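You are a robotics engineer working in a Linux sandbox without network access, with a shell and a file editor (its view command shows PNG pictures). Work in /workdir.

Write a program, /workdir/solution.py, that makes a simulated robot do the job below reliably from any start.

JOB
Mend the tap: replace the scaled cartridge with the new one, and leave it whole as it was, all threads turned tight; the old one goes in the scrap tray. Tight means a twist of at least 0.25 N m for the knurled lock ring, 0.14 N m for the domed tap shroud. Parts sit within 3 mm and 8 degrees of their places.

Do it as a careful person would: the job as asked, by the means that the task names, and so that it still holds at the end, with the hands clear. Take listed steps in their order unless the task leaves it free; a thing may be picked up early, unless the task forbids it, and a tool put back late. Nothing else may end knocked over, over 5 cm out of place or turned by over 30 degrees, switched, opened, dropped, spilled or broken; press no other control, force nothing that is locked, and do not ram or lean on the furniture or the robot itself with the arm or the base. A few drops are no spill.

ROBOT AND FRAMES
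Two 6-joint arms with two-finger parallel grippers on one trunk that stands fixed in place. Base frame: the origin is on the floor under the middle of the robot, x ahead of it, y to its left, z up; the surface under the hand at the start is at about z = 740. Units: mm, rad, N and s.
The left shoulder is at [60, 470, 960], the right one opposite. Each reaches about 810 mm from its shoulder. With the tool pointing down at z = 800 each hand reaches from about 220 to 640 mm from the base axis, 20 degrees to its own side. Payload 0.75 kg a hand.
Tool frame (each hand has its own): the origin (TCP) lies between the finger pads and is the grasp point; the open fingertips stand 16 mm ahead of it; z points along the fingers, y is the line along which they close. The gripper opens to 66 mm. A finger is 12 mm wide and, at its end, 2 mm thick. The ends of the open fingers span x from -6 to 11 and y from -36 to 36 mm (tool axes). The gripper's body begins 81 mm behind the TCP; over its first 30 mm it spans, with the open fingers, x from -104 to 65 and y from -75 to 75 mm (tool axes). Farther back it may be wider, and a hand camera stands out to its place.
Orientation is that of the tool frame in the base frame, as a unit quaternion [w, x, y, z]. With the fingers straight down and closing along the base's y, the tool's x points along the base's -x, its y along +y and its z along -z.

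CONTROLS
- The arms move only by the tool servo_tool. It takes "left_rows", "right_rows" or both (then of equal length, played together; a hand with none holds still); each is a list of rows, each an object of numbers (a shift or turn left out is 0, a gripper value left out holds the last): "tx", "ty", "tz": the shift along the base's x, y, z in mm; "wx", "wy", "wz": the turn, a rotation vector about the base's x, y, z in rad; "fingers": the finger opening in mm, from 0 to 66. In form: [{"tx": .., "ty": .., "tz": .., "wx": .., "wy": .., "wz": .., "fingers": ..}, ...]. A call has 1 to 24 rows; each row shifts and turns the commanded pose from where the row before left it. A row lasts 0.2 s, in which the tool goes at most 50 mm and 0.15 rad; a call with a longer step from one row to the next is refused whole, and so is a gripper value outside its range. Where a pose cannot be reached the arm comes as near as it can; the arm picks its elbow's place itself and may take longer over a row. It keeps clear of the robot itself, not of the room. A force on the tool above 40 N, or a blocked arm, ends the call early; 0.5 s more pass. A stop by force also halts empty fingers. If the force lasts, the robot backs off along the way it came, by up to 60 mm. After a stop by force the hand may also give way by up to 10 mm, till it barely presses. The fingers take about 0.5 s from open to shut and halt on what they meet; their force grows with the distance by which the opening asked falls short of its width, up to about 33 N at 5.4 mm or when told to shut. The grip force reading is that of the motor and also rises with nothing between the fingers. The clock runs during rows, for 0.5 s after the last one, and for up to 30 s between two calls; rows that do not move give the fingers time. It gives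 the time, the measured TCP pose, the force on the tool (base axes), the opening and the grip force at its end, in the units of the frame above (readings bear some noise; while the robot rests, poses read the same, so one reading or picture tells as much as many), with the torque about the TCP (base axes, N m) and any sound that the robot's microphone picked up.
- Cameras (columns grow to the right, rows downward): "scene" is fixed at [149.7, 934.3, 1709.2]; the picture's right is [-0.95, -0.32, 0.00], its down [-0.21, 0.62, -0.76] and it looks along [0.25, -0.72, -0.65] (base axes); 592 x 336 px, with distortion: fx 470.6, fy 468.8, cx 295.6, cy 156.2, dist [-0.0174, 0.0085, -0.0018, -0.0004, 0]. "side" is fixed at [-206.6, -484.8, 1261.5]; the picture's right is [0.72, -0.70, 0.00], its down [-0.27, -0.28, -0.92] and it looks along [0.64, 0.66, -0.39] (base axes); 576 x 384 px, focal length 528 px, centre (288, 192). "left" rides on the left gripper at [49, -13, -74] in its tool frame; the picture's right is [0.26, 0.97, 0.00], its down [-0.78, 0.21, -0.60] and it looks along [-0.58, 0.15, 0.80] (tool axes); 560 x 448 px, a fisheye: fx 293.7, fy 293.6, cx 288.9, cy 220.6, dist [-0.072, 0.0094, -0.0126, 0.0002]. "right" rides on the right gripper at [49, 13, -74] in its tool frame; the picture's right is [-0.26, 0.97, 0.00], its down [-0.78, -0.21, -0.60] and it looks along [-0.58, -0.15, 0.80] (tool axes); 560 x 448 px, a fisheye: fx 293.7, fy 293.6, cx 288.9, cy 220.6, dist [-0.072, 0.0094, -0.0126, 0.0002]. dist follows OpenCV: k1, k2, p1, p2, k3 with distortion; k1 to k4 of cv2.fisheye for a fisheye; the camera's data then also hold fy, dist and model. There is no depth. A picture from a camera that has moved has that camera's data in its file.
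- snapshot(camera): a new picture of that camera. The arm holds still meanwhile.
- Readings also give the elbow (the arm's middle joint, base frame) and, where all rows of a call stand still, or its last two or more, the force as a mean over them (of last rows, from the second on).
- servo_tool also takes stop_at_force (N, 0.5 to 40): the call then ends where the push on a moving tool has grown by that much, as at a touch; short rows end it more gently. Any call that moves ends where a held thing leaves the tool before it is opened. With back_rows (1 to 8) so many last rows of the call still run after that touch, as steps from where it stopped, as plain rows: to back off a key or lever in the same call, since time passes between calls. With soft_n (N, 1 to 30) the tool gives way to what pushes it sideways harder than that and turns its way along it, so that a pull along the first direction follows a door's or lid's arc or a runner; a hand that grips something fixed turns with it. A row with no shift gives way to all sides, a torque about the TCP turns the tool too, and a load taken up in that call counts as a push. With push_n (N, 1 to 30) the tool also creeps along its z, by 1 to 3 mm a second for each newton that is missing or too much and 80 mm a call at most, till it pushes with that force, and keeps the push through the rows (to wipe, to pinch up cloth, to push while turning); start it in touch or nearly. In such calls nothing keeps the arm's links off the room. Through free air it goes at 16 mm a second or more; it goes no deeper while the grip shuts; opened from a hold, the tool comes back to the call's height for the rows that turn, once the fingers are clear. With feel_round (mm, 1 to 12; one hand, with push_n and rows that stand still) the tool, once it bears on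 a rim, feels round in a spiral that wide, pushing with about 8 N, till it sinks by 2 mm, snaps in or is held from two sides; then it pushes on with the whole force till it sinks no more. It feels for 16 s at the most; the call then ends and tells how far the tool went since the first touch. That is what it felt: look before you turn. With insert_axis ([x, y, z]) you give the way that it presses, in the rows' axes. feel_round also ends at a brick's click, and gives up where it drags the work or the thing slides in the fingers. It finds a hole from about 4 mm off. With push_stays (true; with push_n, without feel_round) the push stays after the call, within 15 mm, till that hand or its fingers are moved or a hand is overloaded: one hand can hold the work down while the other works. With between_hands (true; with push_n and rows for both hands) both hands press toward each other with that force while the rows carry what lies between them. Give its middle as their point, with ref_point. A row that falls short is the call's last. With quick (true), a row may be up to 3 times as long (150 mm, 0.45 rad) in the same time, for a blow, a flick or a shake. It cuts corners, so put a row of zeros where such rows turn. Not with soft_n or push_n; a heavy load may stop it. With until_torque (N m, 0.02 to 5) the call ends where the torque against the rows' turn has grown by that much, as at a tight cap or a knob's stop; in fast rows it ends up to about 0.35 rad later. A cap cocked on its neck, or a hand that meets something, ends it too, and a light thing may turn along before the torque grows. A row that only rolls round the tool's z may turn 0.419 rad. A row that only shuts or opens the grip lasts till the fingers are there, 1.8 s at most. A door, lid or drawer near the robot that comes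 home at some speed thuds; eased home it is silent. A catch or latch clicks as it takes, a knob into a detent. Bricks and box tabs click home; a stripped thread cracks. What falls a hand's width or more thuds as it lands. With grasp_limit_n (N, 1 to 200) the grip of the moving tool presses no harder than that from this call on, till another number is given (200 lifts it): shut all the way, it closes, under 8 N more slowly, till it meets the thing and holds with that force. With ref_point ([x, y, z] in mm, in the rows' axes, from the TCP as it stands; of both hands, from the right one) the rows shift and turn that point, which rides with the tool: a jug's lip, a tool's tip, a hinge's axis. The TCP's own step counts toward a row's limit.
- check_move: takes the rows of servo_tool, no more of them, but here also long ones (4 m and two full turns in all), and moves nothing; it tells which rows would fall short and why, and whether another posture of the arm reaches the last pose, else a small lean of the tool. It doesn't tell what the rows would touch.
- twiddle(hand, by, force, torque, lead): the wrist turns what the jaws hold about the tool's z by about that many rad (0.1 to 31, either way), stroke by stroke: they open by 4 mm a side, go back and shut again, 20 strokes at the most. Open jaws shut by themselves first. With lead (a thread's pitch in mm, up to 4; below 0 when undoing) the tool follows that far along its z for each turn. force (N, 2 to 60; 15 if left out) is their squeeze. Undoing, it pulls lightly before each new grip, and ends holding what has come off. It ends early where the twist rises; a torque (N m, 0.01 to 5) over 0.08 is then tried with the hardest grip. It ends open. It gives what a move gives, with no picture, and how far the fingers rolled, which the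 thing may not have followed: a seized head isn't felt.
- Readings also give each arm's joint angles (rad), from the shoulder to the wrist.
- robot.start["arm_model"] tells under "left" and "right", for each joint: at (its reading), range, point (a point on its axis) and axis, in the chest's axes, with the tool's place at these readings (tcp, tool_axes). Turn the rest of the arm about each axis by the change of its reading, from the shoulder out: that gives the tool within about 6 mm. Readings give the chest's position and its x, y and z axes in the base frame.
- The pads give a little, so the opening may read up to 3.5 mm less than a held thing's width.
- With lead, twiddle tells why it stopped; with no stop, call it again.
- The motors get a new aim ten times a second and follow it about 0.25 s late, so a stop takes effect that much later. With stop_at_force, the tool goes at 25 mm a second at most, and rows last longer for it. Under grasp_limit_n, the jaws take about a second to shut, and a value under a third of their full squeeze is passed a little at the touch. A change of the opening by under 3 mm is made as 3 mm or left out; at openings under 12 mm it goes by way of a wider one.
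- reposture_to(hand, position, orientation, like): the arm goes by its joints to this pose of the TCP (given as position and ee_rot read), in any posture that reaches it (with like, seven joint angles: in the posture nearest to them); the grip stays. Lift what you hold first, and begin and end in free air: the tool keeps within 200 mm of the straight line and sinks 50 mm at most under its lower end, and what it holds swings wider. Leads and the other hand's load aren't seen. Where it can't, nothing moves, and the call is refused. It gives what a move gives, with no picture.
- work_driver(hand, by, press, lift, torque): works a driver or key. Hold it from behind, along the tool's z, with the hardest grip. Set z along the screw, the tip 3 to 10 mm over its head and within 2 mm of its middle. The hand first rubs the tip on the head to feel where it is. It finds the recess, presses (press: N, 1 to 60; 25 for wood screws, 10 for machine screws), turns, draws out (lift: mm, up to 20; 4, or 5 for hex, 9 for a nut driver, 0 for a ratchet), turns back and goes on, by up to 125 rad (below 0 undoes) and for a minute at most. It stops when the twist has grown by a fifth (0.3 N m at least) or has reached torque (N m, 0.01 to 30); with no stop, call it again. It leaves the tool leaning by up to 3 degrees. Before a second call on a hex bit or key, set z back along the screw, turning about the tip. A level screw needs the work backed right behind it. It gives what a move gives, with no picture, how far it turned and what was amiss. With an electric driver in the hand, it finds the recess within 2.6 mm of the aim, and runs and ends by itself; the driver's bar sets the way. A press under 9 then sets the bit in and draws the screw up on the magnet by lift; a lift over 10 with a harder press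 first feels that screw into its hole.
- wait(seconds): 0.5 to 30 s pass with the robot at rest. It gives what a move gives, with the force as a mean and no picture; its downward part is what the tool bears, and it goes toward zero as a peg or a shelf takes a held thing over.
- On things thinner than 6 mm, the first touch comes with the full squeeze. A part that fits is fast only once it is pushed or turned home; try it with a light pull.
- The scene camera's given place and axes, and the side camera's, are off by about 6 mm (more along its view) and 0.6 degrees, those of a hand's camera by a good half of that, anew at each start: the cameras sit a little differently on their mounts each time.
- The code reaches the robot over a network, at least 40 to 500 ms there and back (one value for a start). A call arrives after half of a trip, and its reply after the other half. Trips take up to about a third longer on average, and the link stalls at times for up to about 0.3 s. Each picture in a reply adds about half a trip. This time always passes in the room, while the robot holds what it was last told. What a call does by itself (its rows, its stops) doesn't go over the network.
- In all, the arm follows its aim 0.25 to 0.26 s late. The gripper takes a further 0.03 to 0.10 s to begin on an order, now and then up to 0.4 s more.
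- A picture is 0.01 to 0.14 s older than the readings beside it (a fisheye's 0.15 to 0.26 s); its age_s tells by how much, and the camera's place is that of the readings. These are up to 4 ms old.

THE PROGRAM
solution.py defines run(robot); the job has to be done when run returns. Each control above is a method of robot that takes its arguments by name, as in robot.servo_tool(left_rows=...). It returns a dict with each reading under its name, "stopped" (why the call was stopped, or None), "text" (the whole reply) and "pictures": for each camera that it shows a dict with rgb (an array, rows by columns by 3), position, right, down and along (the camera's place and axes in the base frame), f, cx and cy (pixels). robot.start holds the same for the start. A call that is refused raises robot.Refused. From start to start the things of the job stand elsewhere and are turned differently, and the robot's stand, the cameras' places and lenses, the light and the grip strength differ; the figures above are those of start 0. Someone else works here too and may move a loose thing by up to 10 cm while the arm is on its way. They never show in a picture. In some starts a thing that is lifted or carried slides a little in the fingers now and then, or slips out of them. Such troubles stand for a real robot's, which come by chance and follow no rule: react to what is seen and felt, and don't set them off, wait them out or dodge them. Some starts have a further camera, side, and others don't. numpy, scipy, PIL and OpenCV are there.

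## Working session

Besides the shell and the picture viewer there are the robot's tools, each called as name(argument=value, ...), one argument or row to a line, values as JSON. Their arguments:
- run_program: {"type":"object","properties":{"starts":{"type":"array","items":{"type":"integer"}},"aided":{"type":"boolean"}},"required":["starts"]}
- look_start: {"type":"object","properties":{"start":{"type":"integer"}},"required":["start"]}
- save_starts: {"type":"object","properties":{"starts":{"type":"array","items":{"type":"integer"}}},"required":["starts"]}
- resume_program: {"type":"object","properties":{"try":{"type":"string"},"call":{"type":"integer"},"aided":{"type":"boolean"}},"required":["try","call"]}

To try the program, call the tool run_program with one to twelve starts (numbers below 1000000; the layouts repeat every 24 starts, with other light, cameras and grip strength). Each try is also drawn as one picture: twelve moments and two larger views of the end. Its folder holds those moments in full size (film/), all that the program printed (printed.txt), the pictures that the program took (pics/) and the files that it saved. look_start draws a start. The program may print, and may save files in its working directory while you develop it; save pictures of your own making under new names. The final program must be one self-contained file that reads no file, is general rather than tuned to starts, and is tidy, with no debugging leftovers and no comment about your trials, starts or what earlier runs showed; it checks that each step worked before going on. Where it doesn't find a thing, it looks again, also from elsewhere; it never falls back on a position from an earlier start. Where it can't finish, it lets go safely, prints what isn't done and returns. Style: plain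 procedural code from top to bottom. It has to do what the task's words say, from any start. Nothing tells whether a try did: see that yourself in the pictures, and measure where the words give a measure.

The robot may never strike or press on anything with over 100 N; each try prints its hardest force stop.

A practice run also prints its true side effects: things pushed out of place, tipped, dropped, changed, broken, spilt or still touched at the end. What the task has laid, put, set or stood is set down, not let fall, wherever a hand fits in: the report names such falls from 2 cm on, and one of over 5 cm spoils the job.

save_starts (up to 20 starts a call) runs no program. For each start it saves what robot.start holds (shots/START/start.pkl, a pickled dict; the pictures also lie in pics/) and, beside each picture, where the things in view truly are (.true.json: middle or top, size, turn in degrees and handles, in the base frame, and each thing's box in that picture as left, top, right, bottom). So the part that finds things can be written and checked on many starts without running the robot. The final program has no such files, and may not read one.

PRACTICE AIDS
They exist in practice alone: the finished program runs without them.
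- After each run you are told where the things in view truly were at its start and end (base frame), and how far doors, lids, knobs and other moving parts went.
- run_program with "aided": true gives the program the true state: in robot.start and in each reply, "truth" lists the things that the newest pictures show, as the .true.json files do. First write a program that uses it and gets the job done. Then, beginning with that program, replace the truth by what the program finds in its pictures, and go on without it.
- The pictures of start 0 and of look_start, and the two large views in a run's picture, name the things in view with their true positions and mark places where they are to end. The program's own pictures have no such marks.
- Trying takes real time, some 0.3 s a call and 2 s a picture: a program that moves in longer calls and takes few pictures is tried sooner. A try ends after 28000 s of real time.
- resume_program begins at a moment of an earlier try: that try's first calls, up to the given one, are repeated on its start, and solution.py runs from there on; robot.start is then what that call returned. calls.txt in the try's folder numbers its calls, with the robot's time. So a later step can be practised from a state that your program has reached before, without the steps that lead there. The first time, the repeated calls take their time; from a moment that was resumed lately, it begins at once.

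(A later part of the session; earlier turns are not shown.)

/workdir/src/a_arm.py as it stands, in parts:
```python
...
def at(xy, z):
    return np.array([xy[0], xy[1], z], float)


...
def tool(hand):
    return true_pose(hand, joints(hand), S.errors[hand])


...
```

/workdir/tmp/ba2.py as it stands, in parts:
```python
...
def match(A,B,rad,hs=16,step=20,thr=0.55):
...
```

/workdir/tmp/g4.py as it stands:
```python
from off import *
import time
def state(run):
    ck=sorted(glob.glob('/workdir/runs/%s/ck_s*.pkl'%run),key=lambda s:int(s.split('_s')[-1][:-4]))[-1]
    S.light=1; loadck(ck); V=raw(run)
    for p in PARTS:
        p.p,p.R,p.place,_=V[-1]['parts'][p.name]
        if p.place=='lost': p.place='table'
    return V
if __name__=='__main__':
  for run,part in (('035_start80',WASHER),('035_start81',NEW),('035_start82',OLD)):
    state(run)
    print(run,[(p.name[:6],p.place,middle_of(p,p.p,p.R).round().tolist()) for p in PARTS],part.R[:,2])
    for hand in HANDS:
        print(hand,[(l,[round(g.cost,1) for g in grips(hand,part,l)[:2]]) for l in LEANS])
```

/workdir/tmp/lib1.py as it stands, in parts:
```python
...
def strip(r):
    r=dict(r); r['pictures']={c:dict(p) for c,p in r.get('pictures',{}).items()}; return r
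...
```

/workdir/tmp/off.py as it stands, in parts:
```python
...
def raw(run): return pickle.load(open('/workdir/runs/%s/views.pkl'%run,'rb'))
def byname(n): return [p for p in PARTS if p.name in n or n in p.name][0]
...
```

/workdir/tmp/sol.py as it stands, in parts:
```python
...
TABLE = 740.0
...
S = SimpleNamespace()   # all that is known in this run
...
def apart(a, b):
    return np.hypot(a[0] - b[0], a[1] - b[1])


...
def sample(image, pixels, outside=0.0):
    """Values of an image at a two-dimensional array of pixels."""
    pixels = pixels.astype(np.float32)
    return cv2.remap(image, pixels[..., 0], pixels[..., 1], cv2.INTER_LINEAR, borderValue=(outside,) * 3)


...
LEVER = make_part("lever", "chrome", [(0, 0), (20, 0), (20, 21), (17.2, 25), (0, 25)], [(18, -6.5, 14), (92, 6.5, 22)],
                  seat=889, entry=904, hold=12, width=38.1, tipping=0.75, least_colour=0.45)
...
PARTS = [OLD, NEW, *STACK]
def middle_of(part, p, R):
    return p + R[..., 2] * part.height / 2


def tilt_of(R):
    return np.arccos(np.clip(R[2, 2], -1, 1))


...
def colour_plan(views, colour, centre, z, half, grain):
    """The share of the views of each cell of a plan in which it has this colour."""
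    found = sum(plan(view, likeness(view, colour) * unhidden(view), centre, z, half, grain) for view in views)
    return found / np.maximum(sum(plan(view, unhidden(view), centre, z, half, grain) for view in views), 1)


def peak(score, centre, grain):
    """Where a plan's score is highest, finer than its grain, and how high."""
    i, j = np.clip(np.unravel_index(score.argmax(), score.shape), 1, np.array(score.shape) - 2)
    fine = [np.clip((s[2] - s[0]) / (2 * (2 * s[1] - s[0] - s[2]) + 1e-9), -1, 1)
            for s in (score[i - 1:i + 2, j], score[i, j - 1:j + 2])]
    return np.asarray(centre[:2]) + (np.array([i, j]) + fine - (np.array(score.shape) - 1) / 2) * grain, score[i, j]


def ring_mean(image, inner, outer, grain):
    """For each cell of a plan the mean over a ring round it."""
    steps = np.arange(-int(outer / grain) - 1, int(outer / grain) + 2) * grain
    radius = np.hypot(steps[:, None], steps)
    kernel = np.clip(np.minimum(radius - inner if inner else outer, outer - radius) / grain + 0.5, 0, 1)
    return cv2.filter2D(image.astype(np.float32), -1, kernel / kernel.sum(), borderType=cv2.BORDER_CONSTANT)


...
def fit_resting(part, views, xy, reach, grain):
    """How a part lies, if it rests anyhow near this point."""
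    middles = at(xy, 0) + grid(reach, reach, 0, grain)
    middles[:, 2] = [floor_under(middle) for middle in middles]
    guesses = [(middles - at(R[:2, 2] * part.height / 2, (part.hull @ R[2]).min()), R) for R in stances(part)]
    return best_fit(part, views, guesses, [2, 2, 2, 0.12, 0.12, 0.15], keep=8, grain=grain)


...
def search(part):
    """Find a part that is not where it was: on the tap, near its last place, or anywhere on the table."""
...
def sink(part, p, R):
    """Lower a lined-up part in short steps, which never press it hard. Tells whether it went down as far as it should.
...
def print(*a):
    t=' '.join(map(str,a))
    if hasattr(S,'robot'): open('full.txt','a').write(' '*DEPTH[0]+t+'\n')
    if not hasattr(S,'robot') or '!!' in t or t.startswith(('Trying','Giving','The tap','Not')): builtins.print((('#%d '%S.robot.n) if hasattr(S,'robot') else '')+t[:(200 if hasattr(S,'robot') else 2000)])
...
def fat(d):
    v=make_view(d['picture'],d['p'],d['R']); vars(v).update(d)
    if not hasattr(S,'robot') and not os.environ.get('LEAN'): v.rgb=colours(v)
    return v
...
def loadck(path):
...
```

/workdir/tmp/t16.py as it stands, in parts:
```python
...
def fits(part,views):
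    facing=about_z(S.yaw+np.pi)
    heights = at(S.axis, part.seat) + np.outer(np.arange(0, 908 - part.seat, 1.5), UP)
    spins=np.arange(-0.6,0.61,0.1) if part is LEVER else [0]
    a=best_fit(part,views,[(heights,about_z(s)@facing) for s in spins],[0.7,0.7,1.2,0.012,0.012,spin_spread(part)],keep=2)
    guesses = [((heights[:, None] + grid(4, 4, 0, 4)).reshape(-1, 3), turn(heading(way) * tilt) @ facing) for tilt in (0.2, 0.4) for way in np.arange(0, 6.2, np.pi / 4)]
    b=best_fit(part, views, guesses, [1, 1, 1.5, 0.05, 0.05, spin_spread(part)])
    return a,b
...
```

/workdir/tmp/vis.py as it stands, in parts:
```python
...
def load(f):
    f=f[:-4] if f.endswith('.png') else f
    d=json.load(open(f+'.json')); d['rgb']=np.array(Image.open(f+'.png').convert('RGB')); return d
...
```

View /workdir/tmp/g1.png

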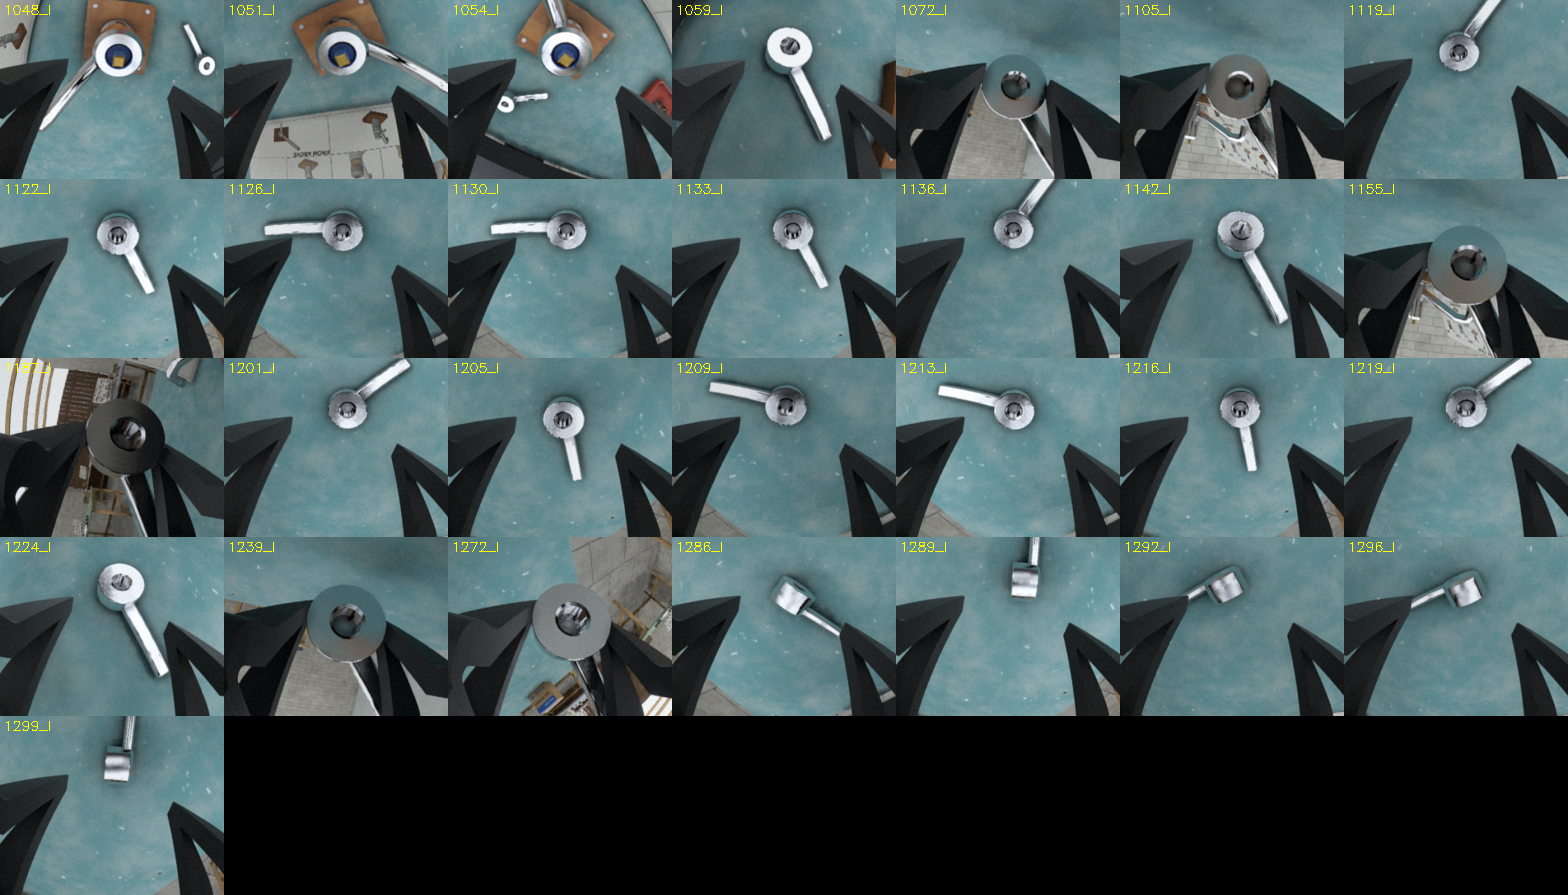

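View /workdir/tmp/g2.png

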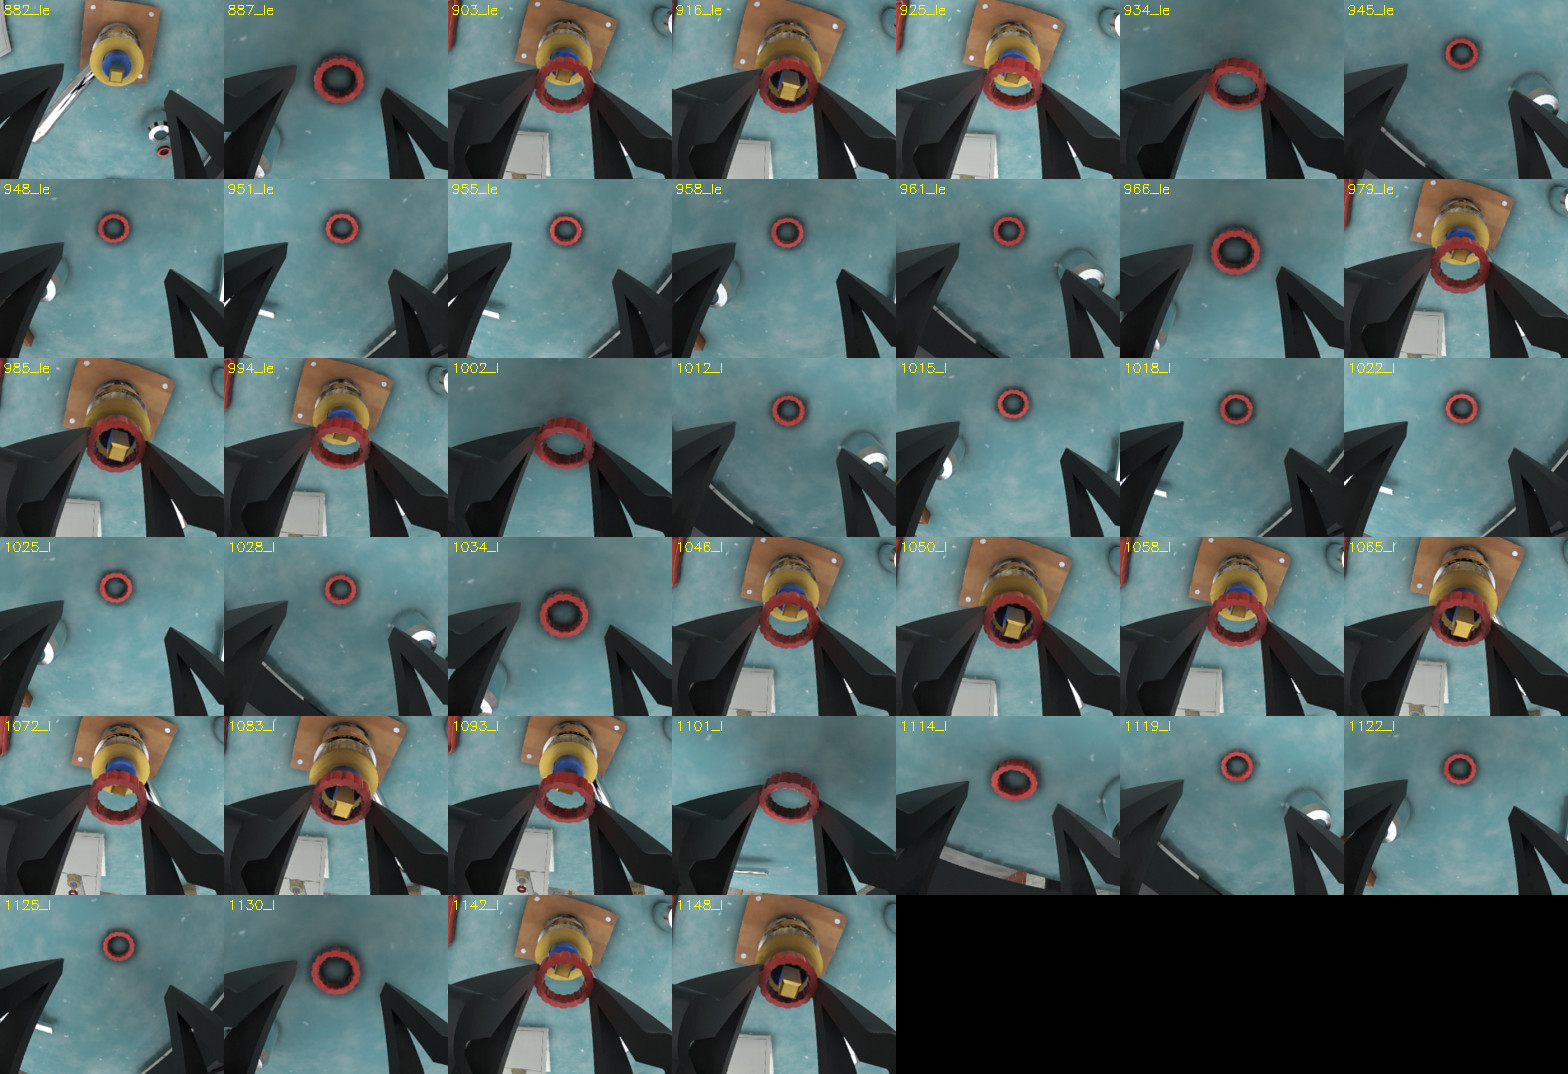

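```bash
cd /workdir/tmp && cat > g20.py <<'EOF'
from off import *
import re,collections
res=collections.defaultdict(list)
for r in sorted(glob.glob('/workdir/runs/03[145]_start*')+glob.glob('/workdir/runs/04[29]_start*')):
    if not os.path.exists(r+'/full.txt'): continue
    S.light=1; loadck(r+'/ck_s0.pkl'); L=open(r+'/full.txt').read().split('\n')
    for i,l in enumerate(L):
        m=re.match(r'\s*sink\((.*?),',l)
        if m:
            prev=[x for x in L[i-3:i] if 'see_load' in x][-1]; nxt=[x for x in L[i+1:i+4] if '->' in x]
            d=re.search(r'true d \[(.*?)\]',prev); d=np.array(d.group(1).split(),float) if d else np.full(3,np.nan)
            first=not any('sink(' in x for x in L[i-6:i])
            res[m.group(1)].append((r[-4:].strip('start'),'True' in nxt[0] if nxt else None,d,first,nxt[0].split()[-1] if nxt else ''))
for k,v in res.items():
    f=[x for x in v if x[3]]; D=np.array([x[2] for x in f])
    print(k,'first tries',len(f),'failed',sum(x[1]!=True for x in f),'all',len(v),'bias',np.nanmean(D,0),'sd',np.nanstd(D,0))
    for x in v:
        if x[1]!=True: print('    ',x)
EOF
python g20.py
```

```text
new cartridge first tries 35 failed 5 all 47 bias [-1.63  3.95 -3.57] sd [ 9.9  22.92 20.18]
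     ('65', False, array([ 0.1, -0.6, -0. ]), True, '14.5')
     ('65', False, array([-0.2, -0.8,  0.5]), False, '14.4')
     ('65', False, array([-0.5, -0.1,  0.1]), False, '14.9')
     ('65', False, array([ 0.2, -0.3, -0.4]), False, '14.7')
     ('65', False, array([-0. ,  0.2,  0.4]), False, '15.0')
     ('65', False, array([-0.3, -0.8, -0.3]), False, '34.1')
     ('65', False, array([-0.6,  0.1,  0.6]), True, '14.1')
     ('65', False, array([ 0.3,  0.2, -0.4]), False, '14.8')
     ('83', False, array([-0.2,  0.2,  0.2]), True, '27.8')
     ('85', False, array([ 0.5,  1.3, -2. ]), True, '7.9')
     ('85', False, array([ 0.7, -0.5,  1. ]), False, '8.7')
     ('85', False, array([0. , 0. , 0.6]), False, '9.4')
     ('85', False, array([-0.3,  0.1,  1.1]), False, '9.6')
     ('85', False, array([0.7, 0.5, 0.2]), False, '8.9')
     ('85', False, array([0.4, 0.6, 0.3]), True, '9.2')
thrust washer first tries 31 failed 2 all 32 bias [-0.03 -0.38 -0.07] sd [0.35 0.31 0.38]
     ('73', False, array([-0.4, -0.9,  0.5]), True, '22.0')
     ('90', False, array([ 0.7, -0.6,  0.1]), True, '15.0')
lock ring first tries 29 failed 2 all 31 bias [ 0.11 -0.16 -0.39] sd [0.32 0.33 0.3 ]
     ('61', False, array([-0.1, -0.6, -0.3]), True, '24.0')
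     ('70', False, array([ 0.2, -0.1, -0.9]), True, '16.6')
hot limit ring first tries 29 failed 6 all 40 bias [-0.08 -0.27  0.2 ] sd [0.35 0.32 0.48]
     ('61', False, array([-0.4, -0.1, -0.3]), True, '10.3')
     ('65', False, array([-0.1, -0.2,  0.1]), True, '11.4')
     ('70', False, array([ 0.3, -0.6, -0.4]), True, '10.4')
     ('71', False, array([ 0. , -0.1, -0.4]), True, '12.4')
     ('71', False, array([ 0.3, -0. , -0.2]), False, '10.0')
     ('79', False, array([-0.6, -0.9, -0.2]), True, '3.8')
     ('79', False, array([-1. , -0.3,  0.9]), False, '9.4')
     ('79', False, array([-0.8, -0.4,  1.3]), False, '8.3')
     ('94', False, array([-0.7, -0.9,  0.9]), True, '17.4')
     ('94', False, array([0.1, 0.1, 0.9]), False, '9.9')
     ('94', False, array([-0.6,  0. ,  0.9]), False, '8.7')
shroud first tries 29 failed 8 all 43 bias [ 0.19 -0.25  0.  ] sd [0.29 0.31 0.35]
     ('50', False, array([-0.1, -0.8, -0.4]), True, '23.5')
     ('58', False, array([-0.1, -0.7,  0.1]), True, '31.1')
     ('61', False, array([ 0.7, -0.7,  0.5]), True, '31.4')
     ('61', False, array([ 0.1, -0.5,  0.4]), False, '31.8')
     ('61', False, array([-0. , -0.3,  0.6]), False, '31.9')
     ('61', False, array([-0.3, -0.8,  0.7]), False, '32.0')
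     ('61', False, array([-0.2, -0.8,  0.8]), False, '32.3')
     ('61', False, array([-0. , -0.8,  0.7]), False, '31.6')
     ('75', False, array([ 0.3, -0.3, -0.1]), True, '31.6')
     ('75', False, array([-0.1, -0. ,  0.2]), False, '31.7')
     ('75', False, array([ 0.5, -0. , -0.2]), False, '31.1')
     ('77', False, array([-0. , -0.3,  0.3]), True, '31.5')
     ('77', False, array([0.6, 0.1, 0.2]), False, '31.7')
     ('83', False, array([ 0.2, -0.1, -0.2]), True, '22.1')
     ('92', False, array([ 0.2,  0.3, -0.1]), True, '8.5')
     ('95', False, array([0.2, 0.2, 0.5]), True, '31.7')
lever first tries 27 failed 1 all 29 bias [-0.7  -0.26  1.75] sd [0.63 0.41 1.49]
     ('61', False, array([-0.6,  0.2,  0.8]), True, '13.3')
     ('61', False, array([-1.4, -0.1,  2.5]), False, '12.7')
```

```bash
cd /workdir/tmp && sed -n 20,150p ../src/a_arm.py; cat > g21.py <<'EOF'
from off import *
import re,collections
rows=collections.defaultdict(list)
for r in sorted(glob.glob('/workdir/runs/03[145]_start*')+glob.glob('/workdir/runs/04[29]_start*')):
    if not os.path.exists(r+'/full.txt'): continue
    S.light=1; loadck(r+'/ck_s0.pkl'); L=open(r+'/full.txt').read().split('\n')
    log={n:rep for n,name,k,rep in pickle.load(open(r+'/log.pkl','rb')) if 'left_position' in rep}
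    F=pickle.load(open(r+'/fits.pkl','rb')); V=raw(os.path.basename(r))
    for i,l in enumerate(L):
        m=re.match(r'\s*sink\((.*?),.*#(\d+)',l)
        if m and m.group(1) in('hot limit ring','shroud'):
            part=byname(m.group(1)); n=int(m.group(2)); nxt=[x for x in L[i+1:i+4] if '->' in x]
            if not nxt: continue
            vi=max(j for j,v in enumerate(V) if v['n']<=n); f=[f for f in F if f[2]==vi][0]; p,R=V[vi]['tool']; held=(f[4]-p)@R
            out=[]
            for k in (n,n+1,n+2):
                S.reading=log[k]; p,R=tool('left'); out.append(p+R@held-at(S.axis,part.entry))
            rows[part.name].append((r[-4:].strip('start'),'True' in nxt[0],np.array(out),np.degrees(f[5][:2,2])))
for k,v in rows.items():
    print(k)
    for ok in (True,False):
        A=np.array([x[2] for x in v if x[1]==ok]); print(' ',ok,len(A),'mean',A.mean(0).ravel(),'sd',A.std(0).ravel())
    for x in v:
        if not x[1]: print('   ',x[0],x[2].ravel().round(1),x[3].round(1))
EOF
python g21.py
```

```text
DOWN = np.diag([-1.0, 1.0, -1.0])
LINKS = np.array([[0, 0, 0], [59.55, 0, 300], [300, 0, 0], [0, 0, 0], [0, 0, 0], [199.8, 0, 0]])
JOINT_LOW = np.array([-3.0, -1.7, 0.40, -1.5, 0.3, -2.9])
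JOINT_HIGH = np.array([3.0, 1.17, 3.0, 1.5, 2.05, 2.9])
DEAD_BAND = np.array([5.5, 15.0, 9.0, 1.5, 2.0, 5.0]) / 1000   # friction holds a joint this far from its aim
GIVE = np.array([0, 1 / 265, 1 / 227, 0, 0, 0]) / 1000         # how far shoulder and elbow yield to a N mm
TIP = 16.0                                                     # fingertips ahead of the TCP
PAD_X = 3.0                                                    # middle of the pads, along the tool's x
OPEN = 66.0
REACH = 597.0                                                  # from shoulder to wrist, with the elbow still bent

S = SimpleNamespace()   # all that is known in this run


class Trouble(Exception):
    """A step that could not be done."""


def turn(vector):
    return cv2.Rodrigues(np.asarray(vector, float))[0]


def turn_vector(matrix):
    return Rotation.from_matrix(matrix).as_rotvec()


def about_z(angle):
    return turn(UP * angle)


def wrap(angle, period=2 * np.pi):
    return (angle + period / 2) % period - period / 2


def at(xy, z):
    return np.array([xy[0], xy[1], z], float)


def heading(angle):
    return np.array([np.cos(angle), np.sin(angle), 0.0])


def bearing(vector):
    return np.arctan2(vector[1], vector[0])


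def unit(vector):
    return vector / (np.linalg.norm(vector) + 1e-12)


def apart(a, b):
    return np.hypot(a[0] - b[0], a[1] - b[1])


# ---------------------------------------------------------------- kinematics
def forward(hand, q):
    """Tool position, tool axes and Jacobian of the ideal arm."""
    side = SIDE[hand]
    axes = np.array([[0, 0, side], [0, 1, 0], [0, 1, 0], [side, 0, 0], [0, 1, 0], [side, 0, 0]])
    p, R, points, directions = S.shoulder[hand], np.eye(3), [], []
    for axis, link, angle in zip(axes, LINKS, q - np.array([0, 0, np.pi / 2, 0, 0, 0])):
        points.append(p)
        directions.append(R @ axis)
        R = R @ turn(axis * angle)
        p = p + R @ link
    jacobian = np.r_[np.cross(directions, p - np.array(points)).T, np.transpose(directions)]
    return p, R @ np.array([[0, 0, 1], [0, 1, 0], [-1, 0, 0]]), jacobian


def inverse(hand, p, R, q):
    """Joint angles of the ideal arm for a pose, near q."""
    q, weight = np.array(q, float), np.array([1, 1, 1, 200, 200, 200])
    for _ in range(60):
        here, axes, jacobian = forward(hand, q)
        error = np.r_[p - here, turn_vector(R @ axes.T)] * weight
        if np.linalg.norm(error) < 0.01:
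            break
        jacobian = jacobian * weight[:, None]
        step = np.linalg.solve(jacobian.T @ jacobian + 20 * np.eye(6), jacobian.T @ error)
        q += step * min(1, 0.3 / (abs(step).max() + 1e-9))
        q[2] = max(q[2], 0.22)
    return q


def read_pose(hand):
    w, x, y, z = S.reading[hand + "_ee_rot"]
    return np.array(S.reading[hand + "_position"], float), Rotation.from_quat([x, y, z, w]).as_matrix()


def joints(hand):
    return inverse(hand, *read_pose(hand), np.delete(S.reading[hand + "_joint angles"], 2))


def true_pose(hand, q, errors):
    """The errors: six joint offsets, the camera's shift and turn, the shoulder's shift and turn (mm, mrad)."""
    p, R, _ = forward(hand, q + errors[:6] / 1000)
    lean, shoulder = turn(errors[15:] / 1000), S.shoulder[hand]
    return shoulder + errors[12:15] + lean @ (p - shoulder), lean @ R


def tool(hand):
    return true_pose(hand, joints(hand), S.errors[hand])


def joints_for(hand, p, R, near):
    """The joint readings at which the tool truly has this pose."""
    errors, shoulder = S.errors[hand], S.shoulder[hand]
    lean, offsets = turn(errors[15:] / 1000).T, errors[:6] / 1000
    return inverse(hand, shoulder + lean @ (p - shoulder - errors[12:15]), lean @ R, near + offsets) - offsets


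def outward(hand, xy):
    return bearing(at(xy, 0) - S.shoulder[hand])


def hand_axes(hand, xy, roll=0.0, lean=0.0):
    """Fingers down, rolled out of the plane of the arm and leaning away from the hand's camera."""
    return about_z(outward(hand, xy) + roll) @ turn([0, -lean, 0]) @ DOWN


def posture(hand, p, R):
    """The joint readings for a pose with the elbow up and the forearm unrolled."""
    side, out = SIDE[hand], outward(hand, p - 200 * R[:, 2])
    roll = wrap(np.arctan2(R[1, 1], R[0, 1]) - np.pi / 2 - out)
    return joints_for(hand, p, R, np.array([side * out, 0.6, 1.1, 0, 1.3, -side * roll]))


def stretch(hand, p, R):
    return np.linalg.norm(p - 200 * R[:, 2] - S.shoulder[hand] - S.errors[hand][12:15])

Traceback (most recent call last):
  File "/workdir/tmp/g21.py", line 17, in <module>
    S.reading=log[k]; p,R=tool('left'); out.append(p+R@held-at(S.axis,part.entry))
              ~~~^^^
KeyError: 581
```

```bash
cd /workdir/tmp && sed -i "s/S.reading=log\[k\];/S.reading=log.get(k) or log[k-1];/" g21.py && python g21.py
```

```text
hot limit ring
  True 29 mean [ -0.01  -0.     4.71  -0.04   0.17  -3.78   0.05   0.33 -10.64] sd [0.45 0.27 0.87 0.74 0.51 2.77 0.35 0.48 2.67]
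  False 11 mean [ 0.06 -0.07  5.34  1.02 -0.58 -0.92  1.5  -0.66  0.04] sd [0.41 0.26 0.98 0.93 0.76 2.31 0.43 0.85 8.27]
    61 [ 0.3 -0.   5.8  1.7 -0.2 -1.8  1.6 -0.2 -1.7] [-0.2  0. ]
    65 [ 0.1  0.2  3.4  2.  -1.1 -0.3  2.1 -1.1 -0.6] [-0.4  0.4]
    70 [-0.3 -0.5  6.9 -0.9  0.4 -1.1  0.9 -0.7 -1.6] [-0.2  0.4]
    71 [ 0.   0.1  4.9  1.7 -2.1  0.4  2.1 -2.5  0.4] [-0.6  0.3]
    71 [-0.3  0.   6.7  1.4 -1.4 -0.1  1.1 -0.6 -1.8] [-0.1  0.1]
    79 [-0.5 -0.1  4.7  0.9 -0.1 -2.2  0.8  0.7 -7.9] [0.5 0. ]
    79 [ 0.2 -0.4  6.   1.6 -1.2 -2.1  2.  -0.8 -2.6] [0.2 0.2]
    79 [ 0.9 -0.3  5.6  0.8 -0.1 -3.3  1.2  0.3 -3.7] [ 0.5 -0.3]
    94 [-0.2  0.4  4.6  1.  -0.7  5.4  1.5 -1.7 25.4] [ 1.  -0.2]
    94 [-0.1 -0.1  4.6 -0.7  0.5 -1.8  1.4 -0.6 -2.1] [-0.   0.1]
    94 [ 0.6 -0.   5.6  1.6 -0.3 -3.2  1.7 -0.2 -3.3] [-0.2 -0. ]
shroud
  True 27 mean [ -0.05   0.11   4.62  -0.06   0.44  -4.37  -0.28   0.39 -13.55] sd [0.47 0.31 0.94 0.65 0.56 1.73 0.51 0.38 2.59]
  False 16 mean [ 0.14 -0.16  5.    0.88 -0.89 -0.25  1.55 -0.83 -1.68] sd [0.53 0.45 0.76 1.5  0.51 0.28 1.57 0.59 2.9 ]
    50 [ 0.3  0.1  3.9  1.7 -1.2 -0.7  3.6 -0.  -4.6] [0.1 0. ]
    58 [ 0.1 -0.2  5.3  1.3 -0.6  0.1  2.2 -0.6 -0.9] [ 0.  -0.3]
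    61 [ 0.2 -0.1  4.9  1.4 -0.9 -0.2  2.4 -1.1 -0.6] [ 0.2 -0.4]
    61 [-0.  -0.2  5.   0.6 -1.6 -0.4  0.9 -1.7 -0.2] [-0.1 -0.6]
    61 [ 1.4 -0.3  5.7  2.9 -0.7 -0.1  3.1 -0.7 -0.1] [-0.2 -0.4]
    61 [-0.7  0.2  5.5 -1.9 -1.1 -0.2 -1.5 -1.3 -0. ] [ 0.4 -0.1]
    61 [ 0.2  0.8  5.3  0.  -1.2  0.2  0.3 -1.2  0.3] [-0.1 -0.7]
    61 [ 0.  -1.4  3.6 -1.8 -0.6 -0.1  0.4 -0.6 -0.4] [-0.5 -0.3]
    75 [-0.1 -0.6  4.8  1.  -1.3 -0.2  1.4 -1.2 -0.4] [-0.6  0.2]
    75 [ 0.2 -0.   4.2  2.9 -0.7 -0.1  3.2 -0.7 -0.3] [-0.3  0.1]
    75 [ 1.3 -0.3  6.1  2.7 -0.5 -0.2  3.8 -0.6 -0.9] [-0.   0.1]
    77 [ 0.1 -0.5  6.4  1.6 -1.2 -0.2  2.  -1.4 -0.5] [0.3 0.1]
    77 [-0.4 -0.2  4.8  1.7 -1.  -0.2  2.1 -1.2 -0.3] [ 0.8 -0.4]
    83 [-0.3  0.3  5.6  1.  -0.3 -1.   1.8  0.1 -9.2] [ 0.1 -0.4]
    92 [ 0.1 -0.   4.  -1.6  0.5 -0.5 -1.6  0.5 -8.4] [ 0.2 -0.2]
    95 [-0.2 -0.1  4.9  0.5 -1.7 -0.3  0.7 -1.5 -0.3] [ 0.1 -0.3]
```

```bash
cd /workdir/tmp && cat > g22.py <<'EOF'
from g4 import *
import off,collections,random
half=int(sys.argv[1]); random.seed(1)
trip=[]
for r in sorted(glob.glob('/workdir/runs/03[45]_start*')+glob.glob('/workdir/runs/04[2349]_start*')):
    if not glob.glob(r+'/ck_s*') or not os.path.exists(r+'/fits.pkl'): continue
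    seen=set()
    for who,name,i,ok,p,R,e,c,t in pickle.load(open(r+'/fits.pkl','rb')):
        m=middle_of(byname(name),p,R); key=(name,tuple((m/30).round()))
        if who in('found_near','found_on_tap') and key not in seen and i>2:
            seen.add(key); trip.append((r,i,name,who,ok,m))
near=[t for t in trip if t[3]=='found_near' and t[4]]; junk=[t for t in trip if t[3]=='found_near' and not t[4]]; tap=[t for t in trip if t[3]=='found_on_tap']
by=collections.defaultdict(list)
for t in near: by[t[2]].append(t)
sel=sum((random.sample(v,min(len(v),7)) for v in by.values()),[])+random.sample(junk,10)+random.sample(tap,8)+[t for t in near if '1003' in t[0]]
random.shuffle(sel)
for r,i,name,who,ok,m in sel[half::2]:
    V=state(os.path.basename(r)); views=[fat(V[j]) for j in (i-2,i-1,i) if V[j]['tag'].startswith('inspect')]
    for q in PARTS: q.p,q.R,q.place,_=V[i]['parts'][q.name]
    for part in PARTS:
        if part.name==name and ok and '1003' not in r: continue
        sh=[colour_plan(views,part.colour,m[:2],TABLE+z,88,4) for z in (6,22,40)]
        sc=np.max([ring_mean(s**2,0,20,4) for s in sh],0); xy,v=peak(sc,m[:2],4)
        if v<0.1 or (part.place!='lost' and apart(part.p,xy)<55): continue
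        fit=fit_resting(part,views,xy,24+25*(part is LEVER),3)
        fit=max(fit,fit_resting(part,views,middle_of(part,fit.p,fit.R),9,1.5),key=lambda f:f.score)
        mm=middle_of(part,fit.p,fit.R); nb=min(PARTS,key=lambda q:apart(q.p,mm)+1000*(q is part))
        print('%s|e %.2f c %.2f|%s %d %s|mid %s tilt %.0f|tap %.0f tray %.0f %s %.0f'%(part.name,fit.edges,fit.colour,r[-11:],i,name[:8],mm.round(),np.degrees(tilt_of(fit.R)),apart(mm,S.axis),apart(mm,S.tray[0]),nb.name[:8],apart(nb.p,mm)))
EOF
export OMP_NUM_THREADS=1 OPENBLAS_NUM_THREADS=1; (LEAN=1 timeout 560 python -u g22.py 0 > c0.txt 2>&1 &); LEAN=1 timeout 560 python -u g22.py 1 > c1.txt 2>&1; sleep 3; wc -l c0.txt c1.txt; cat c0.txt c1.txt | sort -t'|' -k1,1 -k2,2r | awk -F'|' '{n[$1]++; if(n[$1]<=7) print}'
```

```text
   57 c0.txt
   57 c1.txt
  114 total
hot limit ring|e 0.55 c 0.37|9_start1003 49 hot limi|mid [379. 447. 745.] tilt 3|tap 327 tray 596 lever 133
hot limit ring|e 0.42 c 0.91|042_start94 42 scaled c|mid [485.   8. 762.] tilt 66|tap 125 tray 59 scaled c 90
hot limit ring|e 0.39 c 0.82|042_start92 26 scaled c|mid [ 478. -213.  761.] tilt 72|tap 335 tray 60 scaled c 84
hot limit ring|e 0.38 c 0.96|9_start1003 58 hot limi|mid [463. -80. 761.] tilt 87|tap 214 tray 62 scaled c 64
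hot limit ring|e 0.38 c 0.96|9_start1003 58 hot limi|mid [463. -80. 761.] tilt 87|tap 214 tray 62 scaled c 64
hot limit ring|e 0.38 c 0.84|042_start93 210 lock rin|mid [ 496. -194.  759.] tilt 92|tap 336 tray 61 scaled c 61
hot limit ring|e 0.38 c 0.25|035_start87 32 shroud|mid [ 526. -105.  758.] tilt 74|tap 241 tray 72 new cart 112
lever|e 0.34 c 0.81|042_start93 210 lock rin|mid [ 603. -198.  760.] tilt 107|tap 363 tray 136 scaled c 134
lever|e 0.32 c 0.42|035_start80 57 thrust w|mid [492. 219. 751.] tilt 8|tap 97 tray 287 new cart 97
lever|e 0.32 c 0.04|042_start93 25 hot limi|mid [510. 206. 761.] tilt 87|tap 72 tray 341 scaled c 72
lever|e 0.32 c 0.04|042_start95 69 hot limi|mid [498. 143. 761.] tilt 88|tap 72 tray 244 hot limi 58
lever|e 0.30 c 0.54|035_start87 78 shroud|mid [491. 161. 789.] tilt 96|tap 42 tray 307 scaled c 42
lever|e 0.30 c 0.34|042_start93 42 thrust w|mid [207. 175. 752.] tilt 176|tap 270 tray 415 hot limi 215
lever|e 0.29 c 0.63|9_start1010 54 new cart|mid [508. 171. 787.] tilt 98|tap 55 tray 317 new cart 55
lock ring|e 0.25 c 0.04|042_start93 210 lock rin|mid [ 487. -139.  766.] tilt 20|tap 281 tray 6 scaled c 5
lock ring|e 0.22 c 0.21|034_start77 30 new cart|mid [474. 139. 793.] tilt 85|tap 2 tray 275 new cart 2
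lock ring|e 0.17 c 0.13|035_start82 54 scaled c|mid [494.   0. 769.] tilt 108|tap 130 tray 149 new cart 36
scaled cartridge|e 0.19 c 0.92|9_start1003 27 new cart|mid [451. 104. 789.] tilt 112|tap 36 tray 247 new cart 133
scaled cartridge|e 0.15 c 0.79|034_start77 30 new cart|mid [491.  92. 786.] tilt 111|tap 49 tray 228 new cart 49
scaled cartridge|e 0.15 c 0.76|042_start90 59 thrust w|mid [451. 204. 784.] tilt 118|tap 60 tray 277 new cart 60
scaled cartridge|e 0.13 c 0.93|035_start80 41 new cart|mid [445.  89. 784.] tilt 84|tap 42 tray 149 new cart 92
scaled cartridge|e 0.13 c 0.92|042_start88 58 lock rin|mid [425. 172. 780.] tilt 44|tap 61 tray 310 thrust w 60
scaled cartridge|e 0.13 c 0.83|9_start1010 54 new cart|mid [482.  83. 785.] tilt 119|tap 49 tray 227 new cart 49
scaled cartridge|e 0.13 c 0.45|034_start74 27 new cart|mid [413. 166. 778.] tilt 39|tap 68 tray 316 new cart 93
shroud|e 0.30 c 0.64|042_start93 210 lock rin|mid [ 619. -168.  773.] tilt 61|tap 341 tray 140 scaled c 138
shroud|e 0.29 c 0.25|042_start95 69 hot limi|mid [513.  95. 805.] tilt 52|tap 53 tray 195 lock rin 53
shroud|e 0.28 c 0.33|9_start1010 54 new cart|mid [498. 196. 768.] tilt 98|tap 71 tray 341 new cart 71
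shroud|e 0.27 c 0.30|034_start77 30 new cart|mid [532. 177. 767.] tilt 89|tap 68 tray 317 new cart 68
shroud|e 0.27 c 0.11|9_start1010 37 new cart|mid [287. 125. 766.] tilt 87|tap 183 tray 327 new cart 45
shroud|e 0.26 c 0.28|042_start90 59 thrust w|mid [490. 291. 762.] tilt 178|tap 146 tray 358 thrust w 1
shroud|e 0.26 c 0.28|042_start95 19 thrust w|mid [441. 362. 762.] tilt 180|tap 282 tray 468 thrust w 22
thrust washer|e 0.52 c 0.63|9_start1010 54 new cart|mid [505. 178. 792.] tilt 86|tap 59 tray 324 new cart 59
thrust washer|e 0.48 c 0.60|034_start77 30 new cart|mid [507. 184. 792.] tilt 86|tap 55 tray 321 new cart 55
thrust washer|e 0.46 c 0.47|035_start81 24 lock rin|mid [405. 254. 759.] tilt 56|tap 128 tray 391 lever 38
thrust washer|e 0.41 c 0.62|042_start93 210 lock rin|mid [ 601. -182.  759.] tilt 71|tap 347 tray 128 scaled c 126
thrust washer|e 0.37 c 0.58|042_start88 91 lever|mid [408. 391. 759.] tilt 89|tap 259 tray 529 lever 55
thrust washer|e 0.34 c 0.62|9_start1010 37 new cart|mid [311. 127. 759.] tilt 96|tap 159 tray 316 new cart 23
thrust washer|e 0.34 c 0.42|035_start86 93 lever|mid [484.  63. 759.] tilt 93|tap 76 tray 211 hot limi 76
```

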